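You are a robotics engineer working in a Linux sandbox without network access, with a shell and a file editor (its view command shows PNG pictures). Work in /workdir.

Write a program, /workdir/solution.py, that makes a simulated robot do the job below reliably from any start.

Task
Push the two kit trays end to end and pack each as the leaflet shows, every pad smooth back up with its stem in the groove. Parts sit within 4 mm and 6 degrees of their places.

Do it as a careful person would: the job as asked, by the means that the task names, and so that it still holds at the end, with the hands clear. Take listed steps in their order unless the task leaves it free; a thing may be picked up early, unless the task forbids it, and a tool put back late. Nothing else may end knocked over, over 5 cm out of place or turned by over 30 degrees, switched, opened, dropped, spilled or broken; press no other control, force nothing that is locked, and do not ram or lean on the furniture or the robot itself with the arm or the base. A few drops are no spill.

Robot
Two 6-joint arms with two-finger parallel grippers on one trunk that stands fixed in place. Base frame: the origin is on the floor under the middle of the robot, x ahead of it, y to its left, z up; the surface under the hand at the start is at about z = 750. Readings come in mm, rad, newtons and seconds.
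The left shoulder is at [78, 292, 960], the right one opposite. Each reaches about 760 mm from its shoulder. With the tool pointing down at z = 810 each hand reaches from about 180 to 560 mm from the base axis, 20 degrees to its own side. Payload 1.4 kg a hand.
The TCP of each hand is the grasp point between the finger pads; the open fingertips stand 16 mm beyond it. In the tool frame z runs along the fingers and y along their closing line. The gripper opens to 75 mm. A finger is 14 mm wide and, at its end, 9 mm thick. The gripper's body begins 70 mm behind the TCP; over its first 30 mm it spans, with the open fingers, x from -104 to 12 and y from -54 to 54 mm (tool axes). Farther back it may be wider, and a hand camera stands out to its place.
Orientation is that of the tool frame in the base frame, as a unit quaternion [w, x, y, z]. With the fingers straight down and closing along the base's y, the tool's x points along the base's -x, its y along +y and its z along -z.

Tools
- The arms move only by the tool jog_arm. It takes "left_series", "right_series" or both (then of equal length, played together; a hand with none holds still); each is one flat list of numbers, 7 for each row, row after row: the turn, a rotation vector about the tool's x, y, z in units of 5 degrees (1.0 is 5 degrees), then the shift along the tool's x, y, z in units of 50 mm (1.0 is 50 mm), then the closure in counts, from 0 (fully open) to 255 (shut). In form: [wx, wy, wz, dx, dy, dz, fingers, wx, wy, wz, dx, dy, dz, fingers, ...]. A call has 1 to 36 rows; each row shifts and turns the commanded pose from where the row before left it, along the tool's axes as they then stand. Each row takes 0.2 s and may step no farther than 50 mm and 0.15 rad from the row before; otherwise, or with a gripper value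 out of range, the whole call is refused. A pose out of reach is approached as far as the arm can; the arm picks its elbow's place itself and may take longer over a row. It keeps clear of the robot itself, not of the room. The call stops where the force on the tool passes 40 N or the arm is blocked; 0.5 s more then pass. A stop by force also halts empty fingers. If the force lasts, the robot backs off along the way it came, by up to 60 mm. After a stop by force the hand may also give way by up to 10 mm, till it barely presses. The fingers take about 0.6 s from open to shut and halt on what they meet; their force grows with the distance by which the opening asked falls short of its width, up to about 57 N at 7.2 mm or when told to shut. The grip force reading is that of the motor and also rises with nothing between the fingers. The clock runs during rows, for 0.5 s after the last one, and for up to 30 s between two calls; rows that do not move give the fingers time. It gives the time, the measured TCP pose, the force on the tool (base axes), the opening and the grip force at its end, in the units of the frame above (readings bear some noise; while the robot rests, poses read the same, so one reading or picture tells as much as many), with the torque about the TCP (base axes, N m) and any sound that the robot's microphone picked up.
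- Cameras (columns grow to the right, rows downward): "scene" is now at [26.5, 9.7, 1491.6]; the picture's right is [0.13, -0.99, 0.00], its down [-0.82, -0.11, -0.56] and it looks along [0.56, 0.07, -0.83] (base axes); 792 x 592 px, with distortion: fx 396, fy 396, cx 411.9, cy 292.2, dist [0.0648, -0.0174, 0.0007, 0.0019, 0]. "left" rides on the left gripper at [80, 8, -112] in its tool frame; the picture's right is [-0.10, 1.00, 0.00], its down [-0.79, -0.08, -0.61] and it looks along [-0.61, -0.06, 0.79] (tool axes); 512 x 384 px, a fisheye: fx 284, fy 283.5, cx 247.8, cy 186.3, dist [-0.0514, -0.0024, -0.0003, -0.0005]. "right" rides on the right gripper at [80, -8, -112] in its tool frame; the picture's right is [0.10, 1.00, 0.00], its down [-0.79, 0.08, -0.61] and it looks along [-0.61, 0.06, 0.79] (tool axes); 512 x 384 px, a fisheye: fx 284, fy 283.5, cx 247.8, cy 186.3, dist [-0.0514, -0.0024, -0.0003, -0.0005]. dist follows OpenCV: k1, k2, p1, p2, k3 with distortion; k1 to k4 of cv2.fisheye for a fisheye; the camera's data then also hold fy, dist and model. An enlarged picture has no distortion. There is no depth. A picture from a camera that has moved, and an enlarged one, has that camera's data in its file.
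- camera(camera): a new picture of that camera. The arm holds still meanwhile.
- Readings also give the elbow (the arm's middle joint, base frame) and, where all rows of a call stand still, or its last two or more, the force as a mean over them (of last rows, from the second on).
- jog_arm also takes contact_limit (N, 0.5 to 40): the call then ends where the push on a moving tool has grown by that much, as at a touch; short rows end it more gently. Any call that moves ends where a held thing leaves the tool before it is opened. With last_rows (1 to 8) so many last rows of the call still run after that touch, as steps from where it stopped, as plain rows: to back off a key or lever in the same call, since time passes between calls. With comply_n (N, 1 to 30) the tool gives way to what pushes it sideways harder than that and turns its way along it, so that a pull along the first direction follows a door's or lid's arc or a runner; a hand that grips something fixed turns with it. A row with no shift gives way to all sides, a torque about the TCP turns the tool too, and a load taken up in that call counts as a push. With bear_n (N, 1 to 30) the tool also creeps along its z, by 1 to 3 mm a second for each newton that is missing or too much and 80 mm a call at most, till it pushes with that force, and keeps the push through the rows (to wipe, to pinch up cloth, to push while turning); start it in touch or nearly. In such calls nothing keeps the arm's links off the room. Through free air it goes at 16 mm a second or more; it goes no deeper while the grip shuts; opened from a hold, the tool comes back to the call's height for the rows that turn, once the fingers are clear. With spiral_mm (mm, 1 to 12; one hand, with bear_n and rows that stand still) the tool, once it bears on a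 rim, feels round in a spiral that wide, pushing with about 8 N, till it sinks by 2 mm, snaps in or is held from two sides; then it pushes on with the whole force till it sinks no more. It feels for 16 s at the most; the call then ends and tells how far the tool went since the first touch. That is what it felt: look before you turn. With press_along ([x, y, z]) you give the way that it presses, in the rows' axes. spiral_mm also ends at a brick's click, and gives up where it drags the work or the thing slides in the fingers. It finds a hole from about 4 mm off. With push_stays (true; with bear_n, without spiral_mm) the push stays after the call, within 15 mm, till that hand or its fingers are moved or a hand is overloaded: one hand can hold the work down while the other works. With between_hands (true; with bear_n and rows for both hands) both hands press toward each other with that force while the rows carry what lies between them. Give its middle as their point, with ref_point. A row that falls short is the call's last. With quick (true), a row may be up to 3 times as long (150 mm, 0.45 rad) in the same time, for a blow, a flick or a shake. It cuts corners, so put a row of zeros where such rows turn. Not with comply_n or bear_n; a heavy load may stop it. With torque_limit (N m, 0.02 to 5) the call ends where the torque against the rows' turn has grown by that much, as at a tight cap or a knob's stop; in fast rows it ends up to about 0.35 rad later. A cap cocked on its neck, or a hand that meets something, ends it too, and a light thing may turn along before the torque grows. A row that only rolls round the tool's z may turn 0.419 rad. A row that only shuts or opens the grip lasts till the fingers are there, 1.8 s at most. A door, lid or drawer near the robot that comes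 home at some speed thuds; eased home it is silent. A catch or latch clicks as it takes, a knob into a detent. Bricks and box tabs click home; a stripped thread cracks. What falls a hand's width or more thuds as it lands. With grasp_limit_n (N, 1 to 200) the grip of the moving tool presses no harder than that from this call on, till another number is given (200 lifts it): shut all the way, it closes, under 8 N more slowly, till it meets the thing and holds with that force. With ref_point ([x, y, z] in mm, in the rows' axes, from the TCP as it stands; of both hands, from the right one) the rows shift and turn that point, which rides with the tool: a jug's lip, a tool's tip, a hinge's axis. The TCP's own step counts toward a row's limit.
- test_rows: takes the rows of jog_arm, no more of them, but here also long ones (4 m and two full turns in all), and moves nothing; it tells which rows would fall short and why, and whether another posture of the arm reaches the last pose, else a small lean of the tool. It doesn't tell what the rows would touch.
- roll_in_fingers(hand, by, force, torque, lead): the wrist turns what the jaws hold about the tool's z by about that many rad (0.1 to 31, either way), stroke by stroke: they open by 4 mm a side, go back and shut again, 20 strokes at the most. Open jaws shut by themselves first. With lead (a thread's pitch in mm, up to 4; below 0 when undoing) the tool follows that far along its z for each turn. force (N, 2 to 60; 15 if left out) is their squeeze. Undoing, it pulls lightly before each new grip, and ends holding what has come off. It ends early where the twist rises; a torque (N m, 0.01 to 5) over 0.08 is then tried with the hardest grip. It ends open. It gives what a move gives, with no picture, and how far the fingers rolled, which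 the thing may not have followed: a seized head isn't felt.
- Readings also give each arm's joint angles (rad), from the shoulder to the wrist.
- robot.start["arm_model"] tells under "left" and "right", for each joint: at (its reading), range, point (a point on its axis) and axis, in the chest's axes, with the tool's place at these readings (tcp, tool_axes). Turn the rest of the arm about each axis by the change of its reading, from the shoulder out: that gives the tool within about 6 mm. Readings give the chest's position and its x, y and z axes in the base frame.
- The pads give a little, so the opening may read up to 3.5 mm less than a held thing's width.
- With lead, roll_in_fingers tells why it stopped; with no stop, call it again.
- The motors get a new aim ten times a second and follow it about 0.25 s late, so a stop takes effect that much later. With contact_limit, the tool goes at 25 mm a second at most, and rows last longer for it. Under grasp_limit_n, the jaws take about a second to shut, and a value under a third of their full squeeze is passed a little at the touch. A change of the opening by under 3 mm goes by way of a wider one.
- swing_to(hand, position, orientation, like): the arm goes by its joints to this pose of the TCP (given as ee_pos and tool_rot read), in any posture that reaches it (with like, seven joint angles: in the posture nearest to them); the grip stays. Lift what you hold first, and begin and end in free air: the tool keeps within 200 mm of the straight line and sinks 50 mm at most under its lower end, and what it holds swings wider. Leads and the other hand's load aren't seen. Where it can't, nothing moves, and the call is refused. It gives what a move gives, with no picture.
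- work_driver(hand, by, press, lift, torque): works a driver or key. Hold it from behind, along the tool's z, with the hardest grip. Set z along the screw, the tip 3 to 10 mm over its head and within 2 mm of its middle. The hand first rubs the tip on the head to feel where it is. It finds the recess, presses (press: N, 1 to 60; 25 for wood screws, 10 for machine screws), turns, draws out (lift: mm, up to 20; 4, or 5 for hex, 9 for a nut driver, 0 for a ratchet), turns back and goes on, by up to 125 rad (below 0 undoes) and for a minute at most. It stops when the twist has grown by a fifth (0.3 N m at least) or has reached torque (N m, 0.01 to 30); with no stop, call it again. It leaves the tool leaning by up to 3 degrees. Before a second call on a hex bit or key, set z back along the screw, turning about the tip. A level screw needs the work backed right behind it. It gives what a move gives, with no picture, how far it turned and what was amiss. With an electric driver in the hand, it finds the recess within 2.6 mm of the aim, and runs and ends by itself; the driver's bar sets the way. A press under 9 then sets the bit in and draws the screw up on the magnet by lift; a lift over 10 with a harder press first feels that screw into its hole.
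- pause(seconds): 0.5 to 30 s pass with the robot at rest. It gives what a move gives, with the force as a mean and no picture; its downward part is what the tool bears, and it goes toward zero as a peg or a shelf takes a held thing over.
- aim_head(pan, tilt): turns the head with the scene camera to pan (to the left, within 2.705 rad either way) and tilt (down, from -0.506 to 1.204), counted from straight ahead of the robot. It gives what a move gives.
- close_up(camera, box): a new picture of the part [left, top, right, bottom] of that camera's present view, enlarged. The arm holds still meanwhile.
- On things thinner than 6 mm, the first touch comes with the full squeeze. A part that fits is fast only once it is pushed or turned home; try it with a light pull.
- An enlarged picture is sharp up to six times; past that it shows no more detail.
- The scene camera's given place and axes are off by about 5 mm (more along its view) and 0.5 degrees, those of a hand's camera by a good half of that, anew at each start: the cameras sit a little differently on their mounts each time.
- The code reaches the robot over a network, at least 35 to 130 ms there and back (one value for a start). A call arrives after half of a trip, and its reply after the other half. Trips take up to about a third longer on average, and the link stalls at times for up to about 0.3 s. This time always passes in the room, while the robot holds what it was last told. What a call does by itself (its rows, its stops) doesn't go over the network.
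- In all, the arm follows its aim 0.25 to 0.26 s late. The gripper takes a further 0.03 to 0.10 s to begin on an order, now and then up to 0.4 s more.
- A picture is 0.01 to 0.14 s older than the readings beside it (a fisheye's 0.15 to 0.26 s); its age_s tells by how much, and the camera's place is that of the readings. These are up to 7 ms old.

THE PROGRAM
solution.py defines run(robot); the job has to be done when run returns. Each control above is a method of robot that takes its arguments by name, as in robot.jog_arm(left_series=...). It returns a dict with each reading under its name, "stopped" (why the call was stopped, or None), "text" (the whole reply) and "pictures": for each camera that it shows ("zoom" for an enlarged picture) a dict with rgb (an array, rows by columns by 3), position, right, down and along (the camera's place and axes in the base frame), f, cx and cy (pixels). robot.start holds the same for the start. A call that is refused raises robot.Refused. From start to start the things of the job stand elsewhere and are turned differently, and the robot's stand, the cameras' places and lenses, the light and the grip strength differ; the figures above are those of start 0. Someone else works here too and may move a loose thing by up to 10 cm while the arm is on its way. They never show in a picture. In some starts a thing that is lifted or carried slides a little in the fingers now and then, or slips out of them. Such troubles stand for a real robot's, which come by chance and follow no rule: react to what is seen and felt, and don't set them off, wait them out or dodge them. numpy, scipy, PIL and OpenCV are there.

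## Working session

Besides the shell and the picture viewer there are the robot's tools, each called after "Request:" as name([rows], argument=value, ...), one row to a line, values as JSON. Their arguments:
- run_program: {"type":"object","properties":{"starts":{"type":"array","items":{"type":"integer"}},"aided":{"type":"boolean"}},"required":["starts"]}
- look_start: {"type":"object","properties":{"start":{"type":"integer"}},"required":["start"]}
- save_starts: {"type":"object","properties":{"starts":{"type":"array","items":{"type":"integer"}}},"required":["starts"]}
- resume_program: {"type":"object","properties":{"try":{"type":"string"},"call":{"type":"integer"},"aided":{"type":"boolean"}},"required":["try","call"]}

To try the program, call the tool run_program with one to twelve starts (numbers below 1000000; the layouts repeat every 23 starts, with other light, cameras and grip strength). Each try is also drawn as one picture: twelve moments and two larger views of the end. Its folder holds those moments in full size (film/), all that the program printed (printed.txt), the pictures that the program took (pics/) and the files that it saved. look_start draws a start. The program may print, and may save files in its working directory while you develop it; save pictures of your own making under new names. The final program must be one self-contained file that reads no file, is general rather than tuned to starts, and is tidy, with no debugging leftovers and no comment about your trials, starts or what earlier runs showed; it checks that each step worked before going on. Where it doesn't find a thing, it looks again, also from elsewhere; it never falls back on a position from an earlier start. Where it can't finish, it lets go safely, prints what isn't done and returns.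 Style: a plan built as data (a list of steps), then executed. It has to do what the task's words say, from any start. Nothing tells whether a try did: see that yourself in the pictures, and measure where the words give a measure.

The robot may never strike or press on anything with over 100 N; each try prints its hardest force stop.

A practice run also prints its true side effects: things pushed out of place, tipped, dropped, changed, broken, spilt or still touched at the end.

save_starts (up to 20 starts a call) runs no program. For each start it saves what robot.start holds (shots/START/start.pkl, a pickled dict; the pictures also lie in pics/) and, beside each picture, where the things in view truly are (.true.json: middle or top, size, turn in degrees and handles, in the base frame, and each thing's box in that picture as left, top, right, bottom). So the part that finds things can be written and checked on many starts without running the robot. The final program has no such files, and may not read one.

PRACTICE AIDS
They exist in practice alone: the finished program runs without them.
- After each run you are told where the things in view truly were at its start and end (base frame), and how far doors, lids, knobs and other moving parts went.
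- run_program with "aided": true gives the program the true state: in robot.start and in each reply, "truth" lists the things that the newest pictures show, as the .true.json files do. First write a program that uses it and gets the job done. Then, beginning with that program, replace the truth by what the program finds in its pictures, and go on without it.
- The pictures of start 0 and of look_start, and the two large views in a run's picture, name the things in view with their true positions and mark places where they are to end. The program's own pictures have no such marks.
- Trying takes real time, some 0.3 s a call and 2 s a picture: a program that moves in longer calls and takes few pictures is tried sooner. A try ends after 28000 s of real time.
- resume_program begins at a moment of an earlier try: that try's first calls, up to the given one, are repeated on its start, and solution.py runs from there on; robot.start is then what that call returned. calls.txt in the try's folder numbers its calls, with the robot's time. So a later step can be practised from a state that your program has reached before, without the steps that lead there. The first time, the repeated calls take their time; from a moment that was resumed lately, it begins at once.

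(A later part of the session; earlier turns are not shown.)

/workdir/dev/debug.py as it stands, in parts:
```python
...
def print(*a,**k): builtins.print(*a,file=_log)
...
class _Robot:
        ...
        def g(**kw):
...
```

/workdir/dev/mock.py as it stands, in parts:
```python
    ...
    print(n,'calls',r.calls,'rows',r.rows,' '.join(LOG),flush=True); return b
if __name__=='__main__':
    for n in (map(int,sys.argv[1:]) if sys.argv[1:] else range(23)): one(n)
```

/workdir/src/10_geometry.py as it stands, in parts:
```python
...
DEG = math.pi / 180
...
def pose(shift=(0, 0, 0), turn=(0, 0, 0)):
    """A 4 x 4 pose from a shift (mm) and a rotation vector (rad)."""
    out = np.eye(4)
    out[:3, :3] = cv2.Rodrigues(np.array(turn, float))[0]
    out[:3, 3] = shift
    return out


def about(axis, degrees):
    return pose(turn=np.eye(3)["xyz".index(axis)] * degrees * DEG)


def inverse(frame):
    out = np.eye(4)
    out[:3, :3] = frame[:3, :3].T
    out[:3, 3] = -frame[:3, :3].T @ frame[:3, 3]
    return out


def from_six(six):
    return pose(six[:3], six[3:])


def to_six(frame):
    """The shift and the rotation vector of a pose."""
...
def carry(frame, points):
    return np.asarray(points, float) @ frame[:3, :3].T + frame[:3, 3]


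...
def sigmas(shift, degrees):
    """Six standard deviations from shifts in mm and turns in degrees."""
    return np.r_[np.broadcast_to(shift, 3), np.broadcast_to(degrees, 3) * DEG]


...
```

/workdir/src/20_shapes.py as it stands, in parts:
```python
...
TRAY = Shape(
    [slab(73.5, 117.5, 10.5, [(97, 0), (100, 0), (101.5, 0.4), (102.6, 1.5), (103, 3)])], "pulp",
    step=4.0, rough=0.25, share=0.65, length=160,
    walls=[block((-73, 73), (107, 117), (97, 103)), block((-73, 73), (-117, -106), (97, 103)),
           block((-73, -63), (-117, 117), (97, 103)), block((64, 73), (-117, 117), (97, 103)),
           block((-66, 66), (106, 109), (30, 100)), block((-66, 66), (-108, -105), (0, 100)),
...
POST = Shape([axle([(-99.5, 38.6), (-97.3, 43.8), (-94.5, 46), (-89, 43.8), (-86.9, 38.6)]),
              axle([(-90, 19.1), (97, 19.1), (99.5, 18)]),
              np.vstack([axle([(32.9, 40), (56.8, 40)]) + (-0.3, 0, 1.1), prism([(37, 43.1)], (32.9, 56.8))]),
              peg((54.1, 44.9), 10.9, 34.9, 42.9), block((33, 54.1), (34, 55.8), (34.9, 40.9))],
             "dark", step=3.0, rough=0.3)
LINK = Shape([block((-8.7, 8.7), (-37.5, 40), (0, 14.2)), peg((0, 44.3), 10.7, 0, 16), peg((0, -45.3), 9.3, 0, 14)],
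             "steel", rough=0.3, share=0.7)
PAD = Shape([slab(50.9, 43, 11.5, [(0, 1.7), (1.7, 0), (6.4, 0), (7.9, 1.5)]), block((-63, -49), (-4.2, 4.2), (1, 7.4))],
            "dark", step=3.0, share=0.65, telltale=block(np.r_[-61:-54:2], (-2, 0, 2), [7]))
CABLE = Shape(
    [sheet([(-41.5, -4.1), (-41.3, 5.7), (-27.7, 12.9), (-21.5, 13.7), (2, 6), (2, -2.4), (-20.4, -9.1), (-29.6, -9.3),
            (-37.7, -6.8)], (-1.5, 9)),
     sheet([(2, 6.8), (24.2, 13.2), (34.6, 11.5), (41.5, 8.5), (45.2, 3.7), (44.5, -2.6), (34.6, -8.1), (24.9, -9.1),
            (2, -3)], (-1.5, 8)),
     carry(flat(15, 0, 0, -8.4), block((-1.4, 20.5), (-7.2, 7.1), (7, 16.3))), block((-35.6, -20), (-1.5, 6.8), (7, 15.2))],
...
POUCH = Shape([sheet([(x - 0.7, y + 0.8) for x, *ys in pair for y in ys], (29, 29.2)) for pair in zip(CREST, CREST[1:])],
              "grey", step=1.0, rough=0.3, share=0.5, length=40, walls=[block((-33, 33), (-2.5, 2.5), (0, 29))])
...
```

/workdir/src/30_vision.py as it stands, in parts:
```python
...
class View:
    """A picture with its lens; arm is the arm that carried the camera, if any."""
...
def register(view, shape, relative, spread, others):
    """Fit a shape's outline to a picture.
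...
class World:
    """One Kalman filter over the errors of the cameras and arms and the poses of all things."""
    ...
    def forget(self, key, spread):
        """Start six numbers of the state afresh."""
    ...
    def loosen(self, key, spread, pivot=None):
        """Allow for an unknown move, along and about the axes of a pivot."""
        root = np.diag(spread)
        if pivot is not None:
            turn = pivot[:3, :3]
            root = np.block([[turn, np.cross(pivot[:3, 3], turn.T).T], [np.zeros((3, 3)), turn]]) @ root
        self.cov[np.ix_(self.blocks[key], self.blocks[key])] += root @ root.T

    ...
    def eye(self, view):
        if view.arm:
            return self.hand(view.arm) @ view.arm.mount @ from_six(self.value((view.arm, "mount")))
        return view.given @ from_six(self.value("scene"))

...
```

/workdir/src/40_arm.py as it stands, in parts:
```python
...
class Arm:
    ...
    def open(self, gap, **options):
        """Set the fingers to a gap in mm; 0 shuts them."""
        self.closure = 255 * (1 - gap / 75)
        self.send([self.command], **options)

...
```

View /workdir/v/b.png

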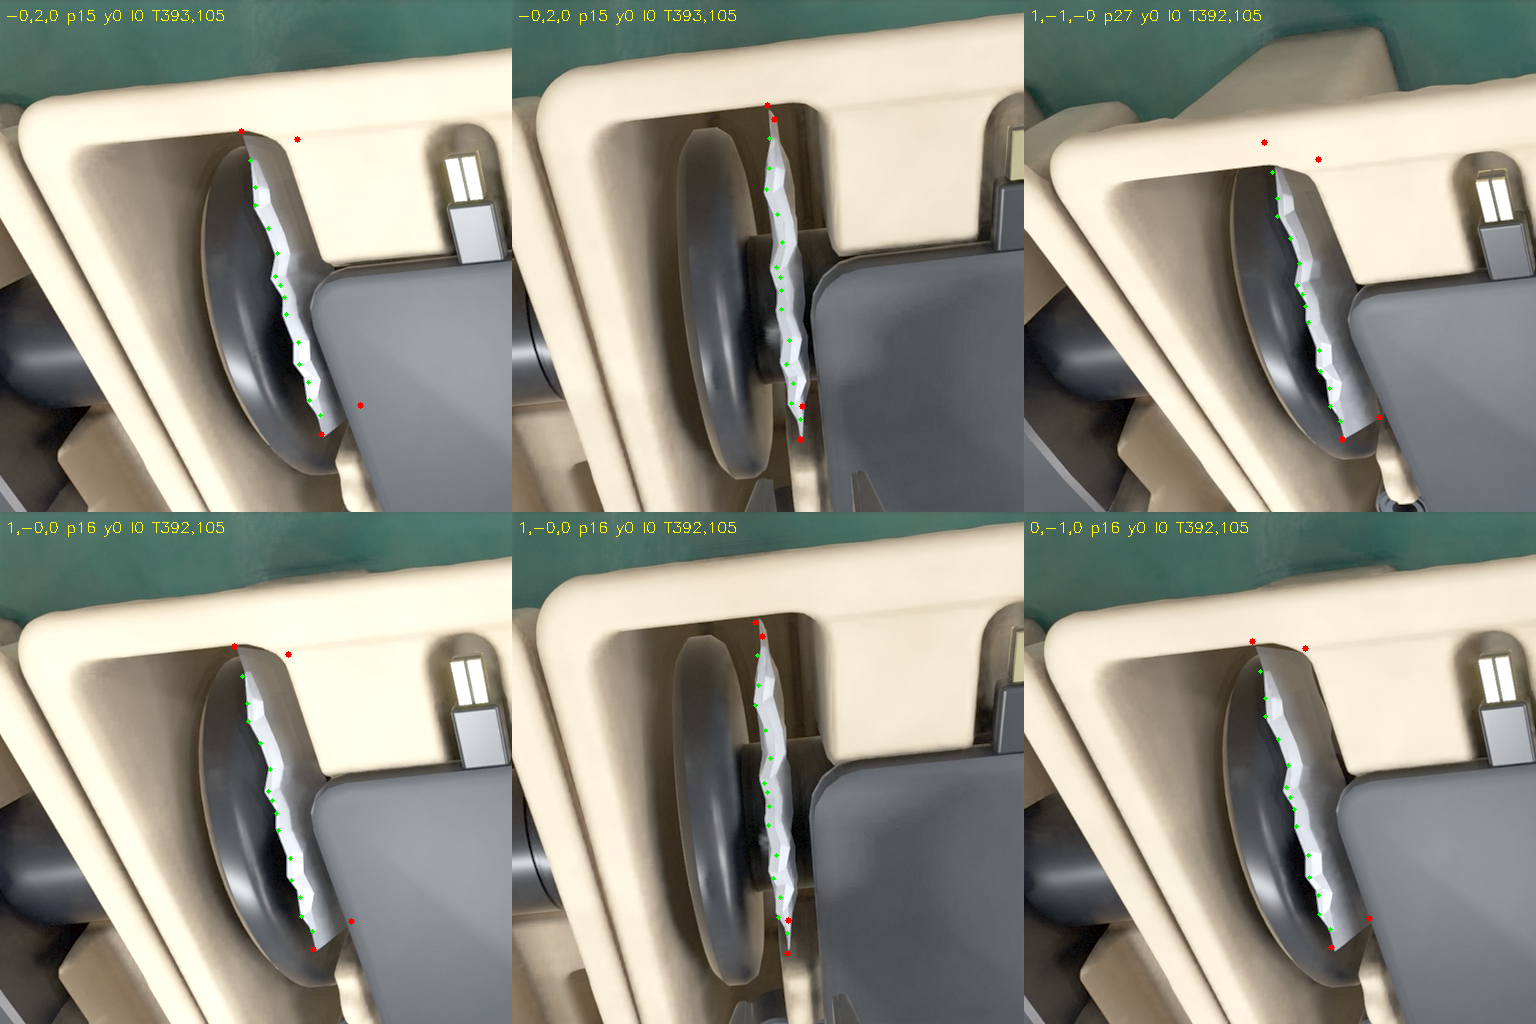

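```bash
cd /workdir/dev; cat S.py | head -30; cat > p_fit.py <<'EOF'
from S import *
import pickle,sys
SHP={'tray':TRAY,'post':POST,'pad':PAD,'link':LINK,'cable':CABLE}
def load(run):
    out=[]
    for d,rel,c,p,s,oth in pickle.load(open(f'/workdir/runs/{run}/pouchviews.pkl','rb')):
        v=View.__new__(View); v.__dict__=d; v.tones={}; v.slopes={}
        out.append((v,rel,c,p,s,[(SHP[n.split()[0]],r) for n,r in oth if n.split()[0] in SHP]))
    return out
def pairs():
    P=[]
    for run in('054_start6','056_start6','058_start6'):
        L=load(run); P+=[(run[:3],L[i],L[i+1]) for i in range(0,len(L)-1,2)]
    return P
def solve(shape,views,p0=20):
    f0=pose((-26.6,-76.7,84))@about('y',-p0)@pose((0,0,-15)); piv=pose((0,0,15))
    w=World.__new__(World); w.mean,w.cov,w.blocks=np.zeros(0),np.zeros((0,0)),{}; w.forget(0,np.zeros(6)); w.loosen(0,sigmas((1.2,2.5,1.2),(3,7,3)),piv)
    x=np.zeros(6); C=w.cov; fits=[]
    for v,rel,c,p,s,oth in views:
        e=rel@f0@from_six(x); fit=register(v,shape,e,C,oth); fits.append(fit)
        if fit.information is None: continue
        I=np.linalg.inv(np.eye(6)+fit.information@np.diag(sigmas(.3,.15)**2)); info,pull=I@fit.information,I@fit.pull
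        here=to_six(inverse(fit.pose)@e); G=C@np.linalg.inv(np.eye(6)+info@C); x=to_six(from_six(x)@from_six(G@(pull-info@here))); C=C-G@info@C
    return f0@from_six(x),fits
def report(shape,show=True):
    E=[]
    for run,a,b in pairs():
        f,fits=solve(shape,(b,a)); c=carry(f,(0,0,15)); r=to_six(f)[3:]/DEG; t=pose(a[2])@about('y',-a[3])@pose((0,0,-15))
        E.append([*(c-a[2]),-r[1]-a[3],(carry(f,(33,0,30))-carry(t,(33,0,30)))[2]])
        if show: print(run,a[4].split(' T')[0].ljust(22),np.round(E[-1],1),'lean %.0f yaw %.0f'%(r[0],r[2]),' '.join('%.2f L%d'%(g.share,g.length) for g in fits))
    print('mean',np.mean(E,0).round(1),'sd',np.std(E,0).round(1))
if __name__=='__main__': report(POUCH)
EOF
python p_fit.py
```

```text
import sys,glob,pickle,json,time,os
sys.path.insert(0,'/workdir/dev')
for _f in sorted(glob.glob('/workdir/src/*.py')): exec(compile(open(_f).read(),_f,'exec'))
from cam import load,tile,save
np.set_printoptions(precision=2,suppress=True,linewidth=170)
class Stub:
    def __init__(s,start,side,pic):
        s.side=side; s.chain=Chain(start,side); s.read(start); s.load=0
        s.mount=inverse(s.chain.forward(s.angles))@View(pic).given
    def read(s,r): s.angles=np.array(r[s.side+'_joint angles'])[Chain.JOINTS]
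    def weight(s,a): return s.chain.weight(a,0)
def draw(view,items,gam=.6,scale=1,color=(255,0,0)):
    im=(255*(view.rgb/255.)**gam).astype('u1')
    if scale!=1: im=cv2.resize(im,None,fx=scale,fy=scale,interpolation=cv2.INTER_CUBIC)
    im=np.ascontiguousarray(im)
    for k,(shape,rel) in enumerate(items):
        if carry(rel,shape.middle)[2]<20: continue
        px=edges(view,shape,rel,[o for j,o in enumerate(items) if j!=k])[1]
        for p in px: cv2.circle(im,tuple((((p+.5)*scale-.5)*16).astype(int)),14,color,-1,cv2.LINE_AA,4)
    return im
def drawworld(w,view,**k): return draw(view,[(t.shape,w.relative(view,t)) for t in w.things],**k)
def ortho(v,rel,o,ex,ey,ur,vr,S=6,gam=.6,grid=5):
    U,V=np.meshgrid(np.arange(ur[0],ur[1],1/S),np.arange(vr[1],vr[0],-1/S)); P=np.array(o)+U[...,None]*np.array(ex)+V[...,None]*np.array(ey)
    uv=v.pixels(carry(rel,P)).astype('f4'); im=(255*(cv2.remap(v.rgb,uv[...,0],uv[...,1],cv2.INTER_CUBIC)/255.)**gam).astype('u1')
    if grid:
      for u in range(int(ur[0]//grid*grid),int(ur[1]),grid):
        for w in range(int(vr[0]//grid*grid),int(vr[1]),grid): cv2.circle(im,(int((u-ur[0])*S),int((vr[1]-w)*S)),1,(255,0,0) if u==0 or w==0 else (255,255,0) if u%25==0 or w%25==0 else (0,255,255),-1)
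    return im
def ld(path):
    G=globals()
054 1,2,-0 p27 y0 l0       [-0.7 -0.6 -0.6 -8.  -4. ] lean -0 yaw -1 0.78 L101 0.25 L103
056 1,-0,-0 p27 y0 l0      [ 0.4 -0.6 -1.9 -1.8 -2.6] lean 0 yaw -0 0.75 L92 0.56 L101
056 1,1,-0 p26 y-4 l4      [-0.7 -1.3 -0.9 -8.5 -4.6] lean 1 yaw -3 0.79 L101 0.34 L104
056 1,1,-0 p24 y0 l0       [-0.2 -0.6 -1.5 -4.4 -3.5] lean -0 yaw -0 0.81 L98 0.29 L99
056 2,2,-0 p21 y-3 l2      [-0.7 -2.1 -1.5 -2.9 -2.8] lean 0 yaw -2 0.78 L100 0.60 L99
056 1,-1,-0 p24 y0 l0      [-0.7 -0.8 -0.8 -6.8 -3.9] lean 1 yaw -0 0.77 L96 0.31 L103
056 1,1,-0 p24 y-4 l4      [ 0.3 -2.  -1.9 -3.3 -3.4] lean 1 yaw -3 0.78 L100 0.57 L99
056 1,-0,-0 p27 y0 l0      [-0.6 -1.2 -0.6 -6.9 -3.5] lean 1 yaw -0 0.78 L96 0.26 L97
058 -0,2,0 p15 y0 l0       [ 1.1 -0.5 -0.7  1.  -0.2] lean -1 yaw -0 0.83 L95 0.94 L94
058 1,-1,0 p18 y4 l-5      [-0.1  1.2 -1.5 -1.1 -2. ] lean -1 yaw 3 0.91 L96 0.82 L97
058 1,-1,-0 p23 y1 l0      [ 0.2  0.6 -0.9 -0.7 -1.2] lean 0 yaw 0 0.84 L93 0.86 L98
058 1,-1,-0 p27 y0 l0      [ 0.1  0.1 -0.8 -0.7 -1.1] lean 1 yaw -1 0.80 L87 0.84 L94
058 1,-1,0 p16 y0 l0       [ 0.1  0.4 -1.3  0.7 -0.9] lean 0 yaw -0 0.84 L96 0.90 L98
058 1,-0,0 p16 y0 l0       [-0.   0.1 -0.9  0.5 -0.7] lean -0 yaw -0 0.82 L96 0.91 L97
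058 1,-1,-0 p19 y0 l0      [-0.1  0.1 -0.3 -0.2 -0.4] lean 0 yaw -0 0.88 L96 0.88 L98
058 0,-1,0 p16 y0 l0       [ 0.8  0.1 -1.3  2.  -0.3] lean 0 yaw -1 0.92 L98 0.84 L99
mean [-0.1 -0.5 -1.1 -2.6 -2.2] sd [0.5 0.9 0.5 3.3 1.5]
```

```bash
cd /workdir; wc -l src/*.py; cat src/70_parts.py
```

```text
  191 src/10_geometry.py
  122 src/20_shapes.py
  379 src/30_vision.py
  217 src/40_arm.py
  106 src/50_sight.py
   98 src/55_bench.py
  170 src/60_trays.py
  183 src/70_parts.py
   48 src/90_plan.py
 1514 total

# ---------------------------------------------------------------- packing the parts
# seat: a part's place in its tray; stops: the offsets from there through which it is brought in free air;
# touches: those that follow, where it may bear on the tray, the last being as near as the fingers get;
# rest: where on a tray it can lie for a new grip; holds: the ways to hold it, best first; leans: how far
# the hand may lean sideways as it takes it; width: of what is gripped; force: the squeeze; mass: in kg.

def holds(corner, tilts, rolls=(0,)):
    """Poses of the hand with the fingertips' lowest edge at a point of a part."""
    return [pose(corner) @ about("z", roll) @ about("y", -tilt) @ DOWN @ pose((-7, 0, -16)) for tilt in tilts for roll in rolls]


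Stop = collections.namedtuple("Stop", "z x y pitch yaw", defaults=(0, 0, 0, 0))
Packing = collections.namedtuple("Packing", "seat stops touches slack nudges rest holds leans width force mass")
ALONG, AROUND = [(0, 0, 0), (-1.2, 0, 0), (1.2, 0, 0)], [(0, 0, 0), (-1, -1.5, 0), (1, 1.5, 0), (1.5, -1.5, 0)]
PACKING = {
    "post": Packing(
        seat=pose((-10.6, 1.5, 53.3)) @ about("y", -3),
        stops=[Stop(100), Stop(68), Stop(34), Stop(9)], touches=[Stop(-2)], slack=9, nudges=AROUND, rest=None,
        holds=holds((0.5, 44.9, 22), (38, 40, 35, 30)) + holds((-5, 44.9, 25), (38, 40, 42, 44)), leans=[0],
        width=24, force=200, mass=0.37),
    "link": Packing(
        seat=pose((44.7, -40.5, 74)),
        stops=[Stop(34, x=1.2, y=-1.7), Stop(19, x=1.2, y=-1.7)], touches=[Stop(11, x=0.5, y=1)], slack=5,
        nudges=AROUND, rest=pose((-48, -20, 100)),
        holds=holds((0, 0, 9.2), (15, 20, 25, 10, 30, 5, 35, 40, 45), (90, -90)), leans=[0],
        width=17, force=40, mass=0.05),
    "pad": Packing(
        seat=pose((14, -27.8, 95)),
        stops=[Stop(22, x=-2.5, pitch=6.5), Stop(8, x=-2.5, pitch=6.5)],
        touches=[Stop(5, x=-2.5, pitch=6.5), Stop(5, x=2.5, pitch=6.5), Stop(2.3, x=2, pitch=2.5)], slack=5,
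        nudges=ALONG, rest=None,
        holds=holds((-62.5, 0, 2.5), (30, 35, 40, 45, 50)) + holds((-65, 0, 2.5), (24, 18)) + holds((-66.5, 0, 2.5), (12, 6)),
        leans=[0], width=8.4, force=200, mass=0.08),
    "pouch": Packing(
        seat=pose((-27.3, -76.7, 84.5)) @ about("y", -13) @ pose((0, 0, -15)),
        stops=[Stop(42, x=-0.5, y=-1.8, pitch=10), Stop(24, x=-0.5, y=-1.8, pitch=10), Stop(8, x=-1, y=-1.8, pitch=10)],
        touches=[Stop(3, x=-3.5, y=-1.3, pitch=3), Stop(0, x=-3.5, y=-1.3, pitch=3)], slack=4, nudges=AROUND, rest=None,
        holds=holds((-26, 0, 23.5), (7, 12, 2)), leans=[0, 3, 6, 9, 12, 15, 18], width=6, force=30, mass=0.01),
    "cable": Packing(
        seat=pose((13, 88, 71)) @ about("y", 10.5),
        stops=[Stop(46), Stop(31)], touches=[Stop(27, y=-1.5)], slack=5, nudges=AROUND, rest=pose((14, -27.8, 104.5)),
        holds=holds((-3, 0.5, 3.5), (20, 25, 15, 30, 10, 35)), leans=[0, 4, 8], width=17, force=25, mass=0.02)}
Grip = collections.namedtuple("Grip", "room arm pick hold")
CARRYING = TABLE + 128


def opening(packing):
    return packing.width + 20


def offset(seat, stop):
    return moved(seat, (stop.x, stop.y, stop.z), (0, stop.pitch * DEG, stop.yaw * DEG))


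def choose_grip(bench, part, source, goal):
    """The grip that leaves most room at both ends of a part's way; room below 0 means there is none."""
    packing, grips = PACKING[part.kind.name], []
    points = hand_points(opening(packing))
    for arm, (rank, hold) in itertools.product(bench.arms, enumerate(packing.holds)):
        there = min(arm.spare(offset(goal, stop) @ hold) for stop in (packing.stops[0], packing.touches[-1]))
        corner = pose(carry(hold, (7, 0, 16)))
        outward = np.sign((source[:3, 3] - arm.chain.points[0]) @ source[:3, 1])
        for lean in packing.leans if there > 0 else ():
            pick = corner @ about("x", outward * lean) @ inverse(corner) @ hold
            here = min(arm.spare(raised(source @ pick, height)) for height in (0, 20))
            if here > 0:
                room = min(there - 3, here - 3, 2 * bench.clearance(carry(source @ pick, points), part))
                grips.append((min(room, 13) - 2 * rank / len(packing.holds) - 0.9 * lean, Grip(room, arm, pick, hold)))
    return max(grips, key=lambda each: each[0])[1] if grips else Grip(-1000, None, None, None)


def cross_over(bench, arm, goal, part=None):
    """Bring a hand to a pose by way of a height that clears the trays."""
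    def aloft(frame):
        points = carry(inverse(arm.hand) @ bench.place(part), part.shape.bulk) if part else [(0, 0, 20)]
        return arm.within_reach(raised(frame, max(0, CARRYING - carry(frame, points)[:, 2].min())))

    arm.move(aloft(arm.hand), aloft(goal), goal)


def pick_up(bench, part, grip):
    packing, arm, world = PACKING[part.kind.name], bench.use(grip.arm), bench.world

    def over(distance):
        frame = bench.place(part) @ grip.pick @ pose((0, 0, -distance))
        return arm.within_reach(frame) if distance else frame

    arm.closure = 255 * (1 - opening(packing) / 75)
    cross_over(bench, arm, over(95))
    bench.expect(arm, part)
    arm.move(over(32))
    bench.expect(arm, part)
    arm.settle(over(14), 2)
    arm.settle(over(0))
    arm.open(0, grasp_limit_n=packing.force)
    if abs(arm.gap - packing.width + 1) > 4:
        raise Trouble(f"{part.name} is not properly between the fingers ({arm.gap:.0f} mm)")
    slip = inverse(arm.hand) @ over(0)
    held = arm.hand @ pose((slip[0, 3], 0, slip[2, 3]), (0, to_six(slip)[4], 0)) @ inverse(grip.hold)
    world.put(part, held, sigmas((1.2, 1, 1.2), (1.5, 2.5, 1.5)), arm)
    arm.bear(Load(packing.mass, carry(part.frame, part.shape.middle)))
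    arm.move(arm.within_reach(raised(arm.hand, 25)), pace=15)


def line_up(bench, part, tray):
    """See how a part sits in the fingers, and where it is over its tray."""
    arm = part.holder
    if arm.gap < PACKING[part.kind.name].width - 5:
        raise Trouble(f"{part.name} slipped out of the fingers")
    bench.world.loosen(part, sigmas((1, 0.2, 1), (0.3, 2, 0.3)), inverse(part.frame))
    held, there = map(any, zip(bench.sight.look(arm, part, tray), bench.sight.look(None, part, tray)))
    if not held and part.shape is not POUCH:
        raise Trouble(f"{part.name} is not seen in the fingers")
    if not there:
        raise Trouble(f"{tray.name} is not where it was")


def put_down(bench, part, tray, seat, stops, touches):
    packing, arm, world = PACKING[part.kind.name], bench.use(part.holder), bench.world

    def over(stop, nudge=(0, 0, 0)):
        return bench.place(tray) @ pose(nudge) @ offset(seat, stop) @ inverse(bench.place(part)) @ arm.hand

    def lower(nudge):
        for stop in stops:
            if not arm.work_to(over(stop, nudge)):
                return False
        for stop in touches:
            arm.press(over(stop, nudge))
        return (arm.hand - over(touches[-1]))[2, 3] < packing.slack

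    cross_over(bench, arm, arm.within_reach(raised(over(stops[0]), 25)), part)
    line_up(bench, part, tray)
    for nudge in packing.nudges:
        arm.settle(over(stops[0], nudge), 2)
        line_up(bench, part, tray)
        if lower(nudge):
            break
    else:
        raise Trouble(f"{part.name} does not go down into its place")
    arm.bear(NO_LOAD)
    if packing.mass > 0.1:
        arm.move(over(touches[-1]), pace=6, free=False)
    arm.open(packing.width + 4)
    world.put(part, bench.place(tray) @ seat, sigmas(2.5, 4))
    arm.move(arm.within_reach(raised(arm.hand, 22)), pace=10)
    arm.closure = 0
    arm.move(arm.within_reach(raised(arm.hand, 60)))


def fetch(bench, kind, tray):
    """Take a loose part of a kind so that it can go into a tray, with a new grip on the way if need be."""
    packing, goal = PACKING[kind], bench.place(tray) @ PACKING[kind].seat
    loose = [part for part in bench.things[kind] if part not in bench.packed]
    grips = {part: choose_grip(bench, part, bench.place(part), goal) for part in loose}
    part = max(loose, key=lambda each: min(grips[each].room, 10) - 0.01 * np.linalg.norm((bench.place(each) - goal)[:3, 3]))
    grip = grips[part]
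    if grip.room < 0 and packing.rest is not None:
        routes = [(choose_grip(bench, part, bench.place(part), bench.place(stand) @ packing.rest),
                   choose_grip(bench, part, bench.place(stand) @ packing.rest, goal), stand) for stand in bench.trays]
        first, grip, stand = max(routes, key=lambda route: min(route[0].room, route[1].room))
        if min(first.room, grip.room) >= 0:
            pick_up(bench, part, first)
            put_down(bench, part, stand, packing.rest, [Stop(16), Stop(4)], [Stop(0)])
    if grip.room < 0:
        raise Trouble(f"there is no grip that takes {part.name} to {tray.name}")
    pick_up(bench, part, grip)
    return part


def pack(bench, kind, index):
    """Put one part of a kind into a tray."""
    packing, tray = PACKING[kind], bench.trays[index]
    part = next((part for part in bench.things[kind] if part.holder), None)
    if not part:
        keep_joined(bench)
        part = fetch(bench, kind, tray)
    arm = part.holder
    put_down(bench, part, tray, packing.seat, packing.stops, packing.touches)
    bench.packed[part] = tray
    bench.sight.look(arm, tray, part)
    bench.sight.look(None, *bench.trays, part)
```

```bash
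cd /workdir; cat src/90_plan.py; cat dev/x_pouch.py
```

```text
# ---------------------------------------------------------------- the plan

Step = collections.namedtuple("Step", "what action arguments")
PLAN = [Step("find everything", survey, ()),
        Step("turn the trays the same way round", turn_trays, ()),
        Step("push the trays end to end", join_trays, ())]
PLAN += [Step(f"pack a {kind} into the {side} tray", pack, (kind, index))
         for kind in ("post", "link", "pad", "pouch", "cable") for index, side in ((1, "left"), (0, "right"))]


def recover(bench):
    """After trouble: get the hands clear, and see afresh where things are."""
    for arm in bench.arms:
        part = bench.held(arm)
        if part and arm.gap < PACKING[part.kind.name].width - 5:
            bench.world.drop(part)
            arm.bear(NO_LOAD)
            part = None
        if not part and not arm.parked and arm.closure > 254:
            arm.open(arm.gap + 6)
        arm.park()
    for things in bench.things.values():
        loose = [thing for thing in things if thing not in bench.packed and not thing.holder]
        if loose:
            bench.locate(*loose)


def perform(bench, step):
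    """Try a step a few times; True if it worked."""
    for attempt in range(4):
        try:
            if attempt:
                recover(bench)
            step.action(bench, *step.arguments)
            return True
        except Trouble as trouble:
            print(f"{step.what}: {trouble}")
    return False


def run(robot):
    bench = Bench(robot)
    for step in PLAN:
        if not perform(bench, step):
            print("not done:", step.what)
            break
    bench.use(None)

def _pt(b,tray):
    r=_rb[0]; r.camera(camera='scene'); T=r.truth; tp=b.place(tray)
    k=min([t for t in T if t['name']=='kit tray'],key=lambda t:np.linalg.norm(np.subtract(t['centre'],tp[:3,3])))
    ps=[(carry(inverse(_tframe(k)),t['centre']),t) for t in T if 'pouch' in t['name']]
    ps=[p for p in ps if abs(p[0][1])<118 and abs(p[0][0])<80]
    if not ps: return None,0,'hidden'
    c,t=ps[0]; e=t['foot_top_z'][1]-t['foot_top_z'][0]; p=math.degrees(math.asin(min(e/72.5,1))-math.atan2(30,66))
    return c,p,'%.0f,%.0f,%.0f p%.0f y%.0f l%d T%.0f,%.0f'%(*(c-(-27.3,-76.7,84.5)),p,wrapped(t['yaw']-k['yaw']-90),t['tilt']-90,*k['centre'][:2])
SH=[]
def _run2(robot):
    r=_rb[0]=_Robot(robot); b=_B[0]=_load('/workdir/runs/'+RESUME)
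    PACKING['pouch']=PACKING['pouch']._replace(holds=holds((24,0,24.5),(0,-5,5)))
    for index,trials in TRIALS:
        tray=b.trays[index]; part=fetch(b,'pouch',tray); arm=part.holder
        def seat(p):
            a=p*DEG; n=np.array([-math.sin(a),math.cos(a)]); o=np.linalg.solve([n,[1,0]],[19.1+n@(-10,53.3),-62.5+33*n[1]-30*n[0]])
            return pose((o[0],-76.7,o[1]))@about('y',-p)
        def at(x,z,pitch): return b.place(tray)@pose((x,0,z))@seat(pitch)@inverse(b.place(part))@arm.hand
        def fix():
            b.sight.look(arm,tray); c,p,s=_pt(b,tray)
            if c is not None: b.world.put(part,b.place(tray)@pose(c)@about('y',-p)@pose((0,0,-15)),sigmas(.5,.5),arm)
        def post(): return [(t['yaw'],t['foot_top_z'][1]-t['foot_top_z'][0]) for t in r.truth if t['name']=='kit post' and abs(t['centre'][1]-b.place(tray)[1,3])<30]
        def tipz(): return carry(inverse(b.place(tray))@arm.hand,(7,0,16))[2]
        cross_over(b,arm,at(3,60,3),part); b.sight.look(arm,tray)
        arm.settle(at(3,36,3)); fix(); arm.settle(at(3,24,3)); arm.settle(at(3,14,3)); arm.work_to(at(1.5,7,10)); arm.press(at(-3,5,10)); s=_pt(b,tray)[2]
        arm.open(10); b.world.put(part,b.place(tray)@seat(20),sigmas(2,2)); arm.bear(NO_LOAD); arm.move(raised(arm.hand,40),pace=15); say('drop',s,'|',_pt(b,tray)[2])
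        arm=b.use(b.arms[index]); arm.closure=255*(1-16/75)
        for e0,p0,x,z,force in trials:
            c,p,s=_pt(b,tray)
            if c is None or c[2]<75: break
            pf=lambda: b.place(tray)@pose(c)@about('y',-p)@pose((0,0,-15))
            grip=lambda e: pf()@holds((25,0,31.7-e),(-12,))[0]
            arm.closure=255*(1-16/75)
            for dy,dz in ((80 if index else -80,55),(0,25)):
                arm.move(moved(grip(0),(0,dy,dz))); b.sight.look(arm,tray)
                v=b.sight.picture(arm,carry(b.place(tray)@seat(13),block((-40,40),(-8,8),(10,36))))
                SH.append((dict(v.__dict__,arm=None),inverse(b.world.eye(v))@b.place(tray),c,p,s,[(o.name,b.world.relative(v,o)) for o in b.world.things])); pickle.dump(SH,open('pouchviews.pkl','wb'))
            for e in (e0,e0+1,e0+2):
                arm.settle(raised(grip(e),8)); arm.work_to(grip(e),0.7); got=31.7-carry(inverse(pf())@arm.hand,(7,0,16))[2]; arm.open(0,grasp_limit_n=force)
                if arm.gap>3: break
                say('missed %.1f'%got); arm.open(16); c,p,s=_pt(b,tray)
            else: break
            b.world.put(part,pf(),sigmas(.5,.5),arm); arm.move(at(1,4,(p+p0)/2),pace=3); out=['e%.1f g%.1f'%(got,arm.gap)]
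            arm.work_to(at(0.5,3,p0)); arm.work_to(at(x,2,p0),2); out.append(_pt(b,tray)[2]); arm.press(at(x,z,p0)); out.append(_pt(b,tray)[2]+' tip%.1f'%tipz()); h=arm.hand
            arm.open(12); b.world.put(part,pf(),sigmas(2,2)); out.append(_pt(b,tray)[2]); arm.move(raised(arm.hand,15),pace=10); out.append(_pt(b,tray)[2].split()[1])
            say((e0,p0,x,z),' | '.join(o.split(' T')[0]+(' '+o.split()[-1] if 'tip' in o else '') for o in out),post())
        b.packed[part]=tray; arm.move(raised(arm.hand,70))
    b.use(None)
```

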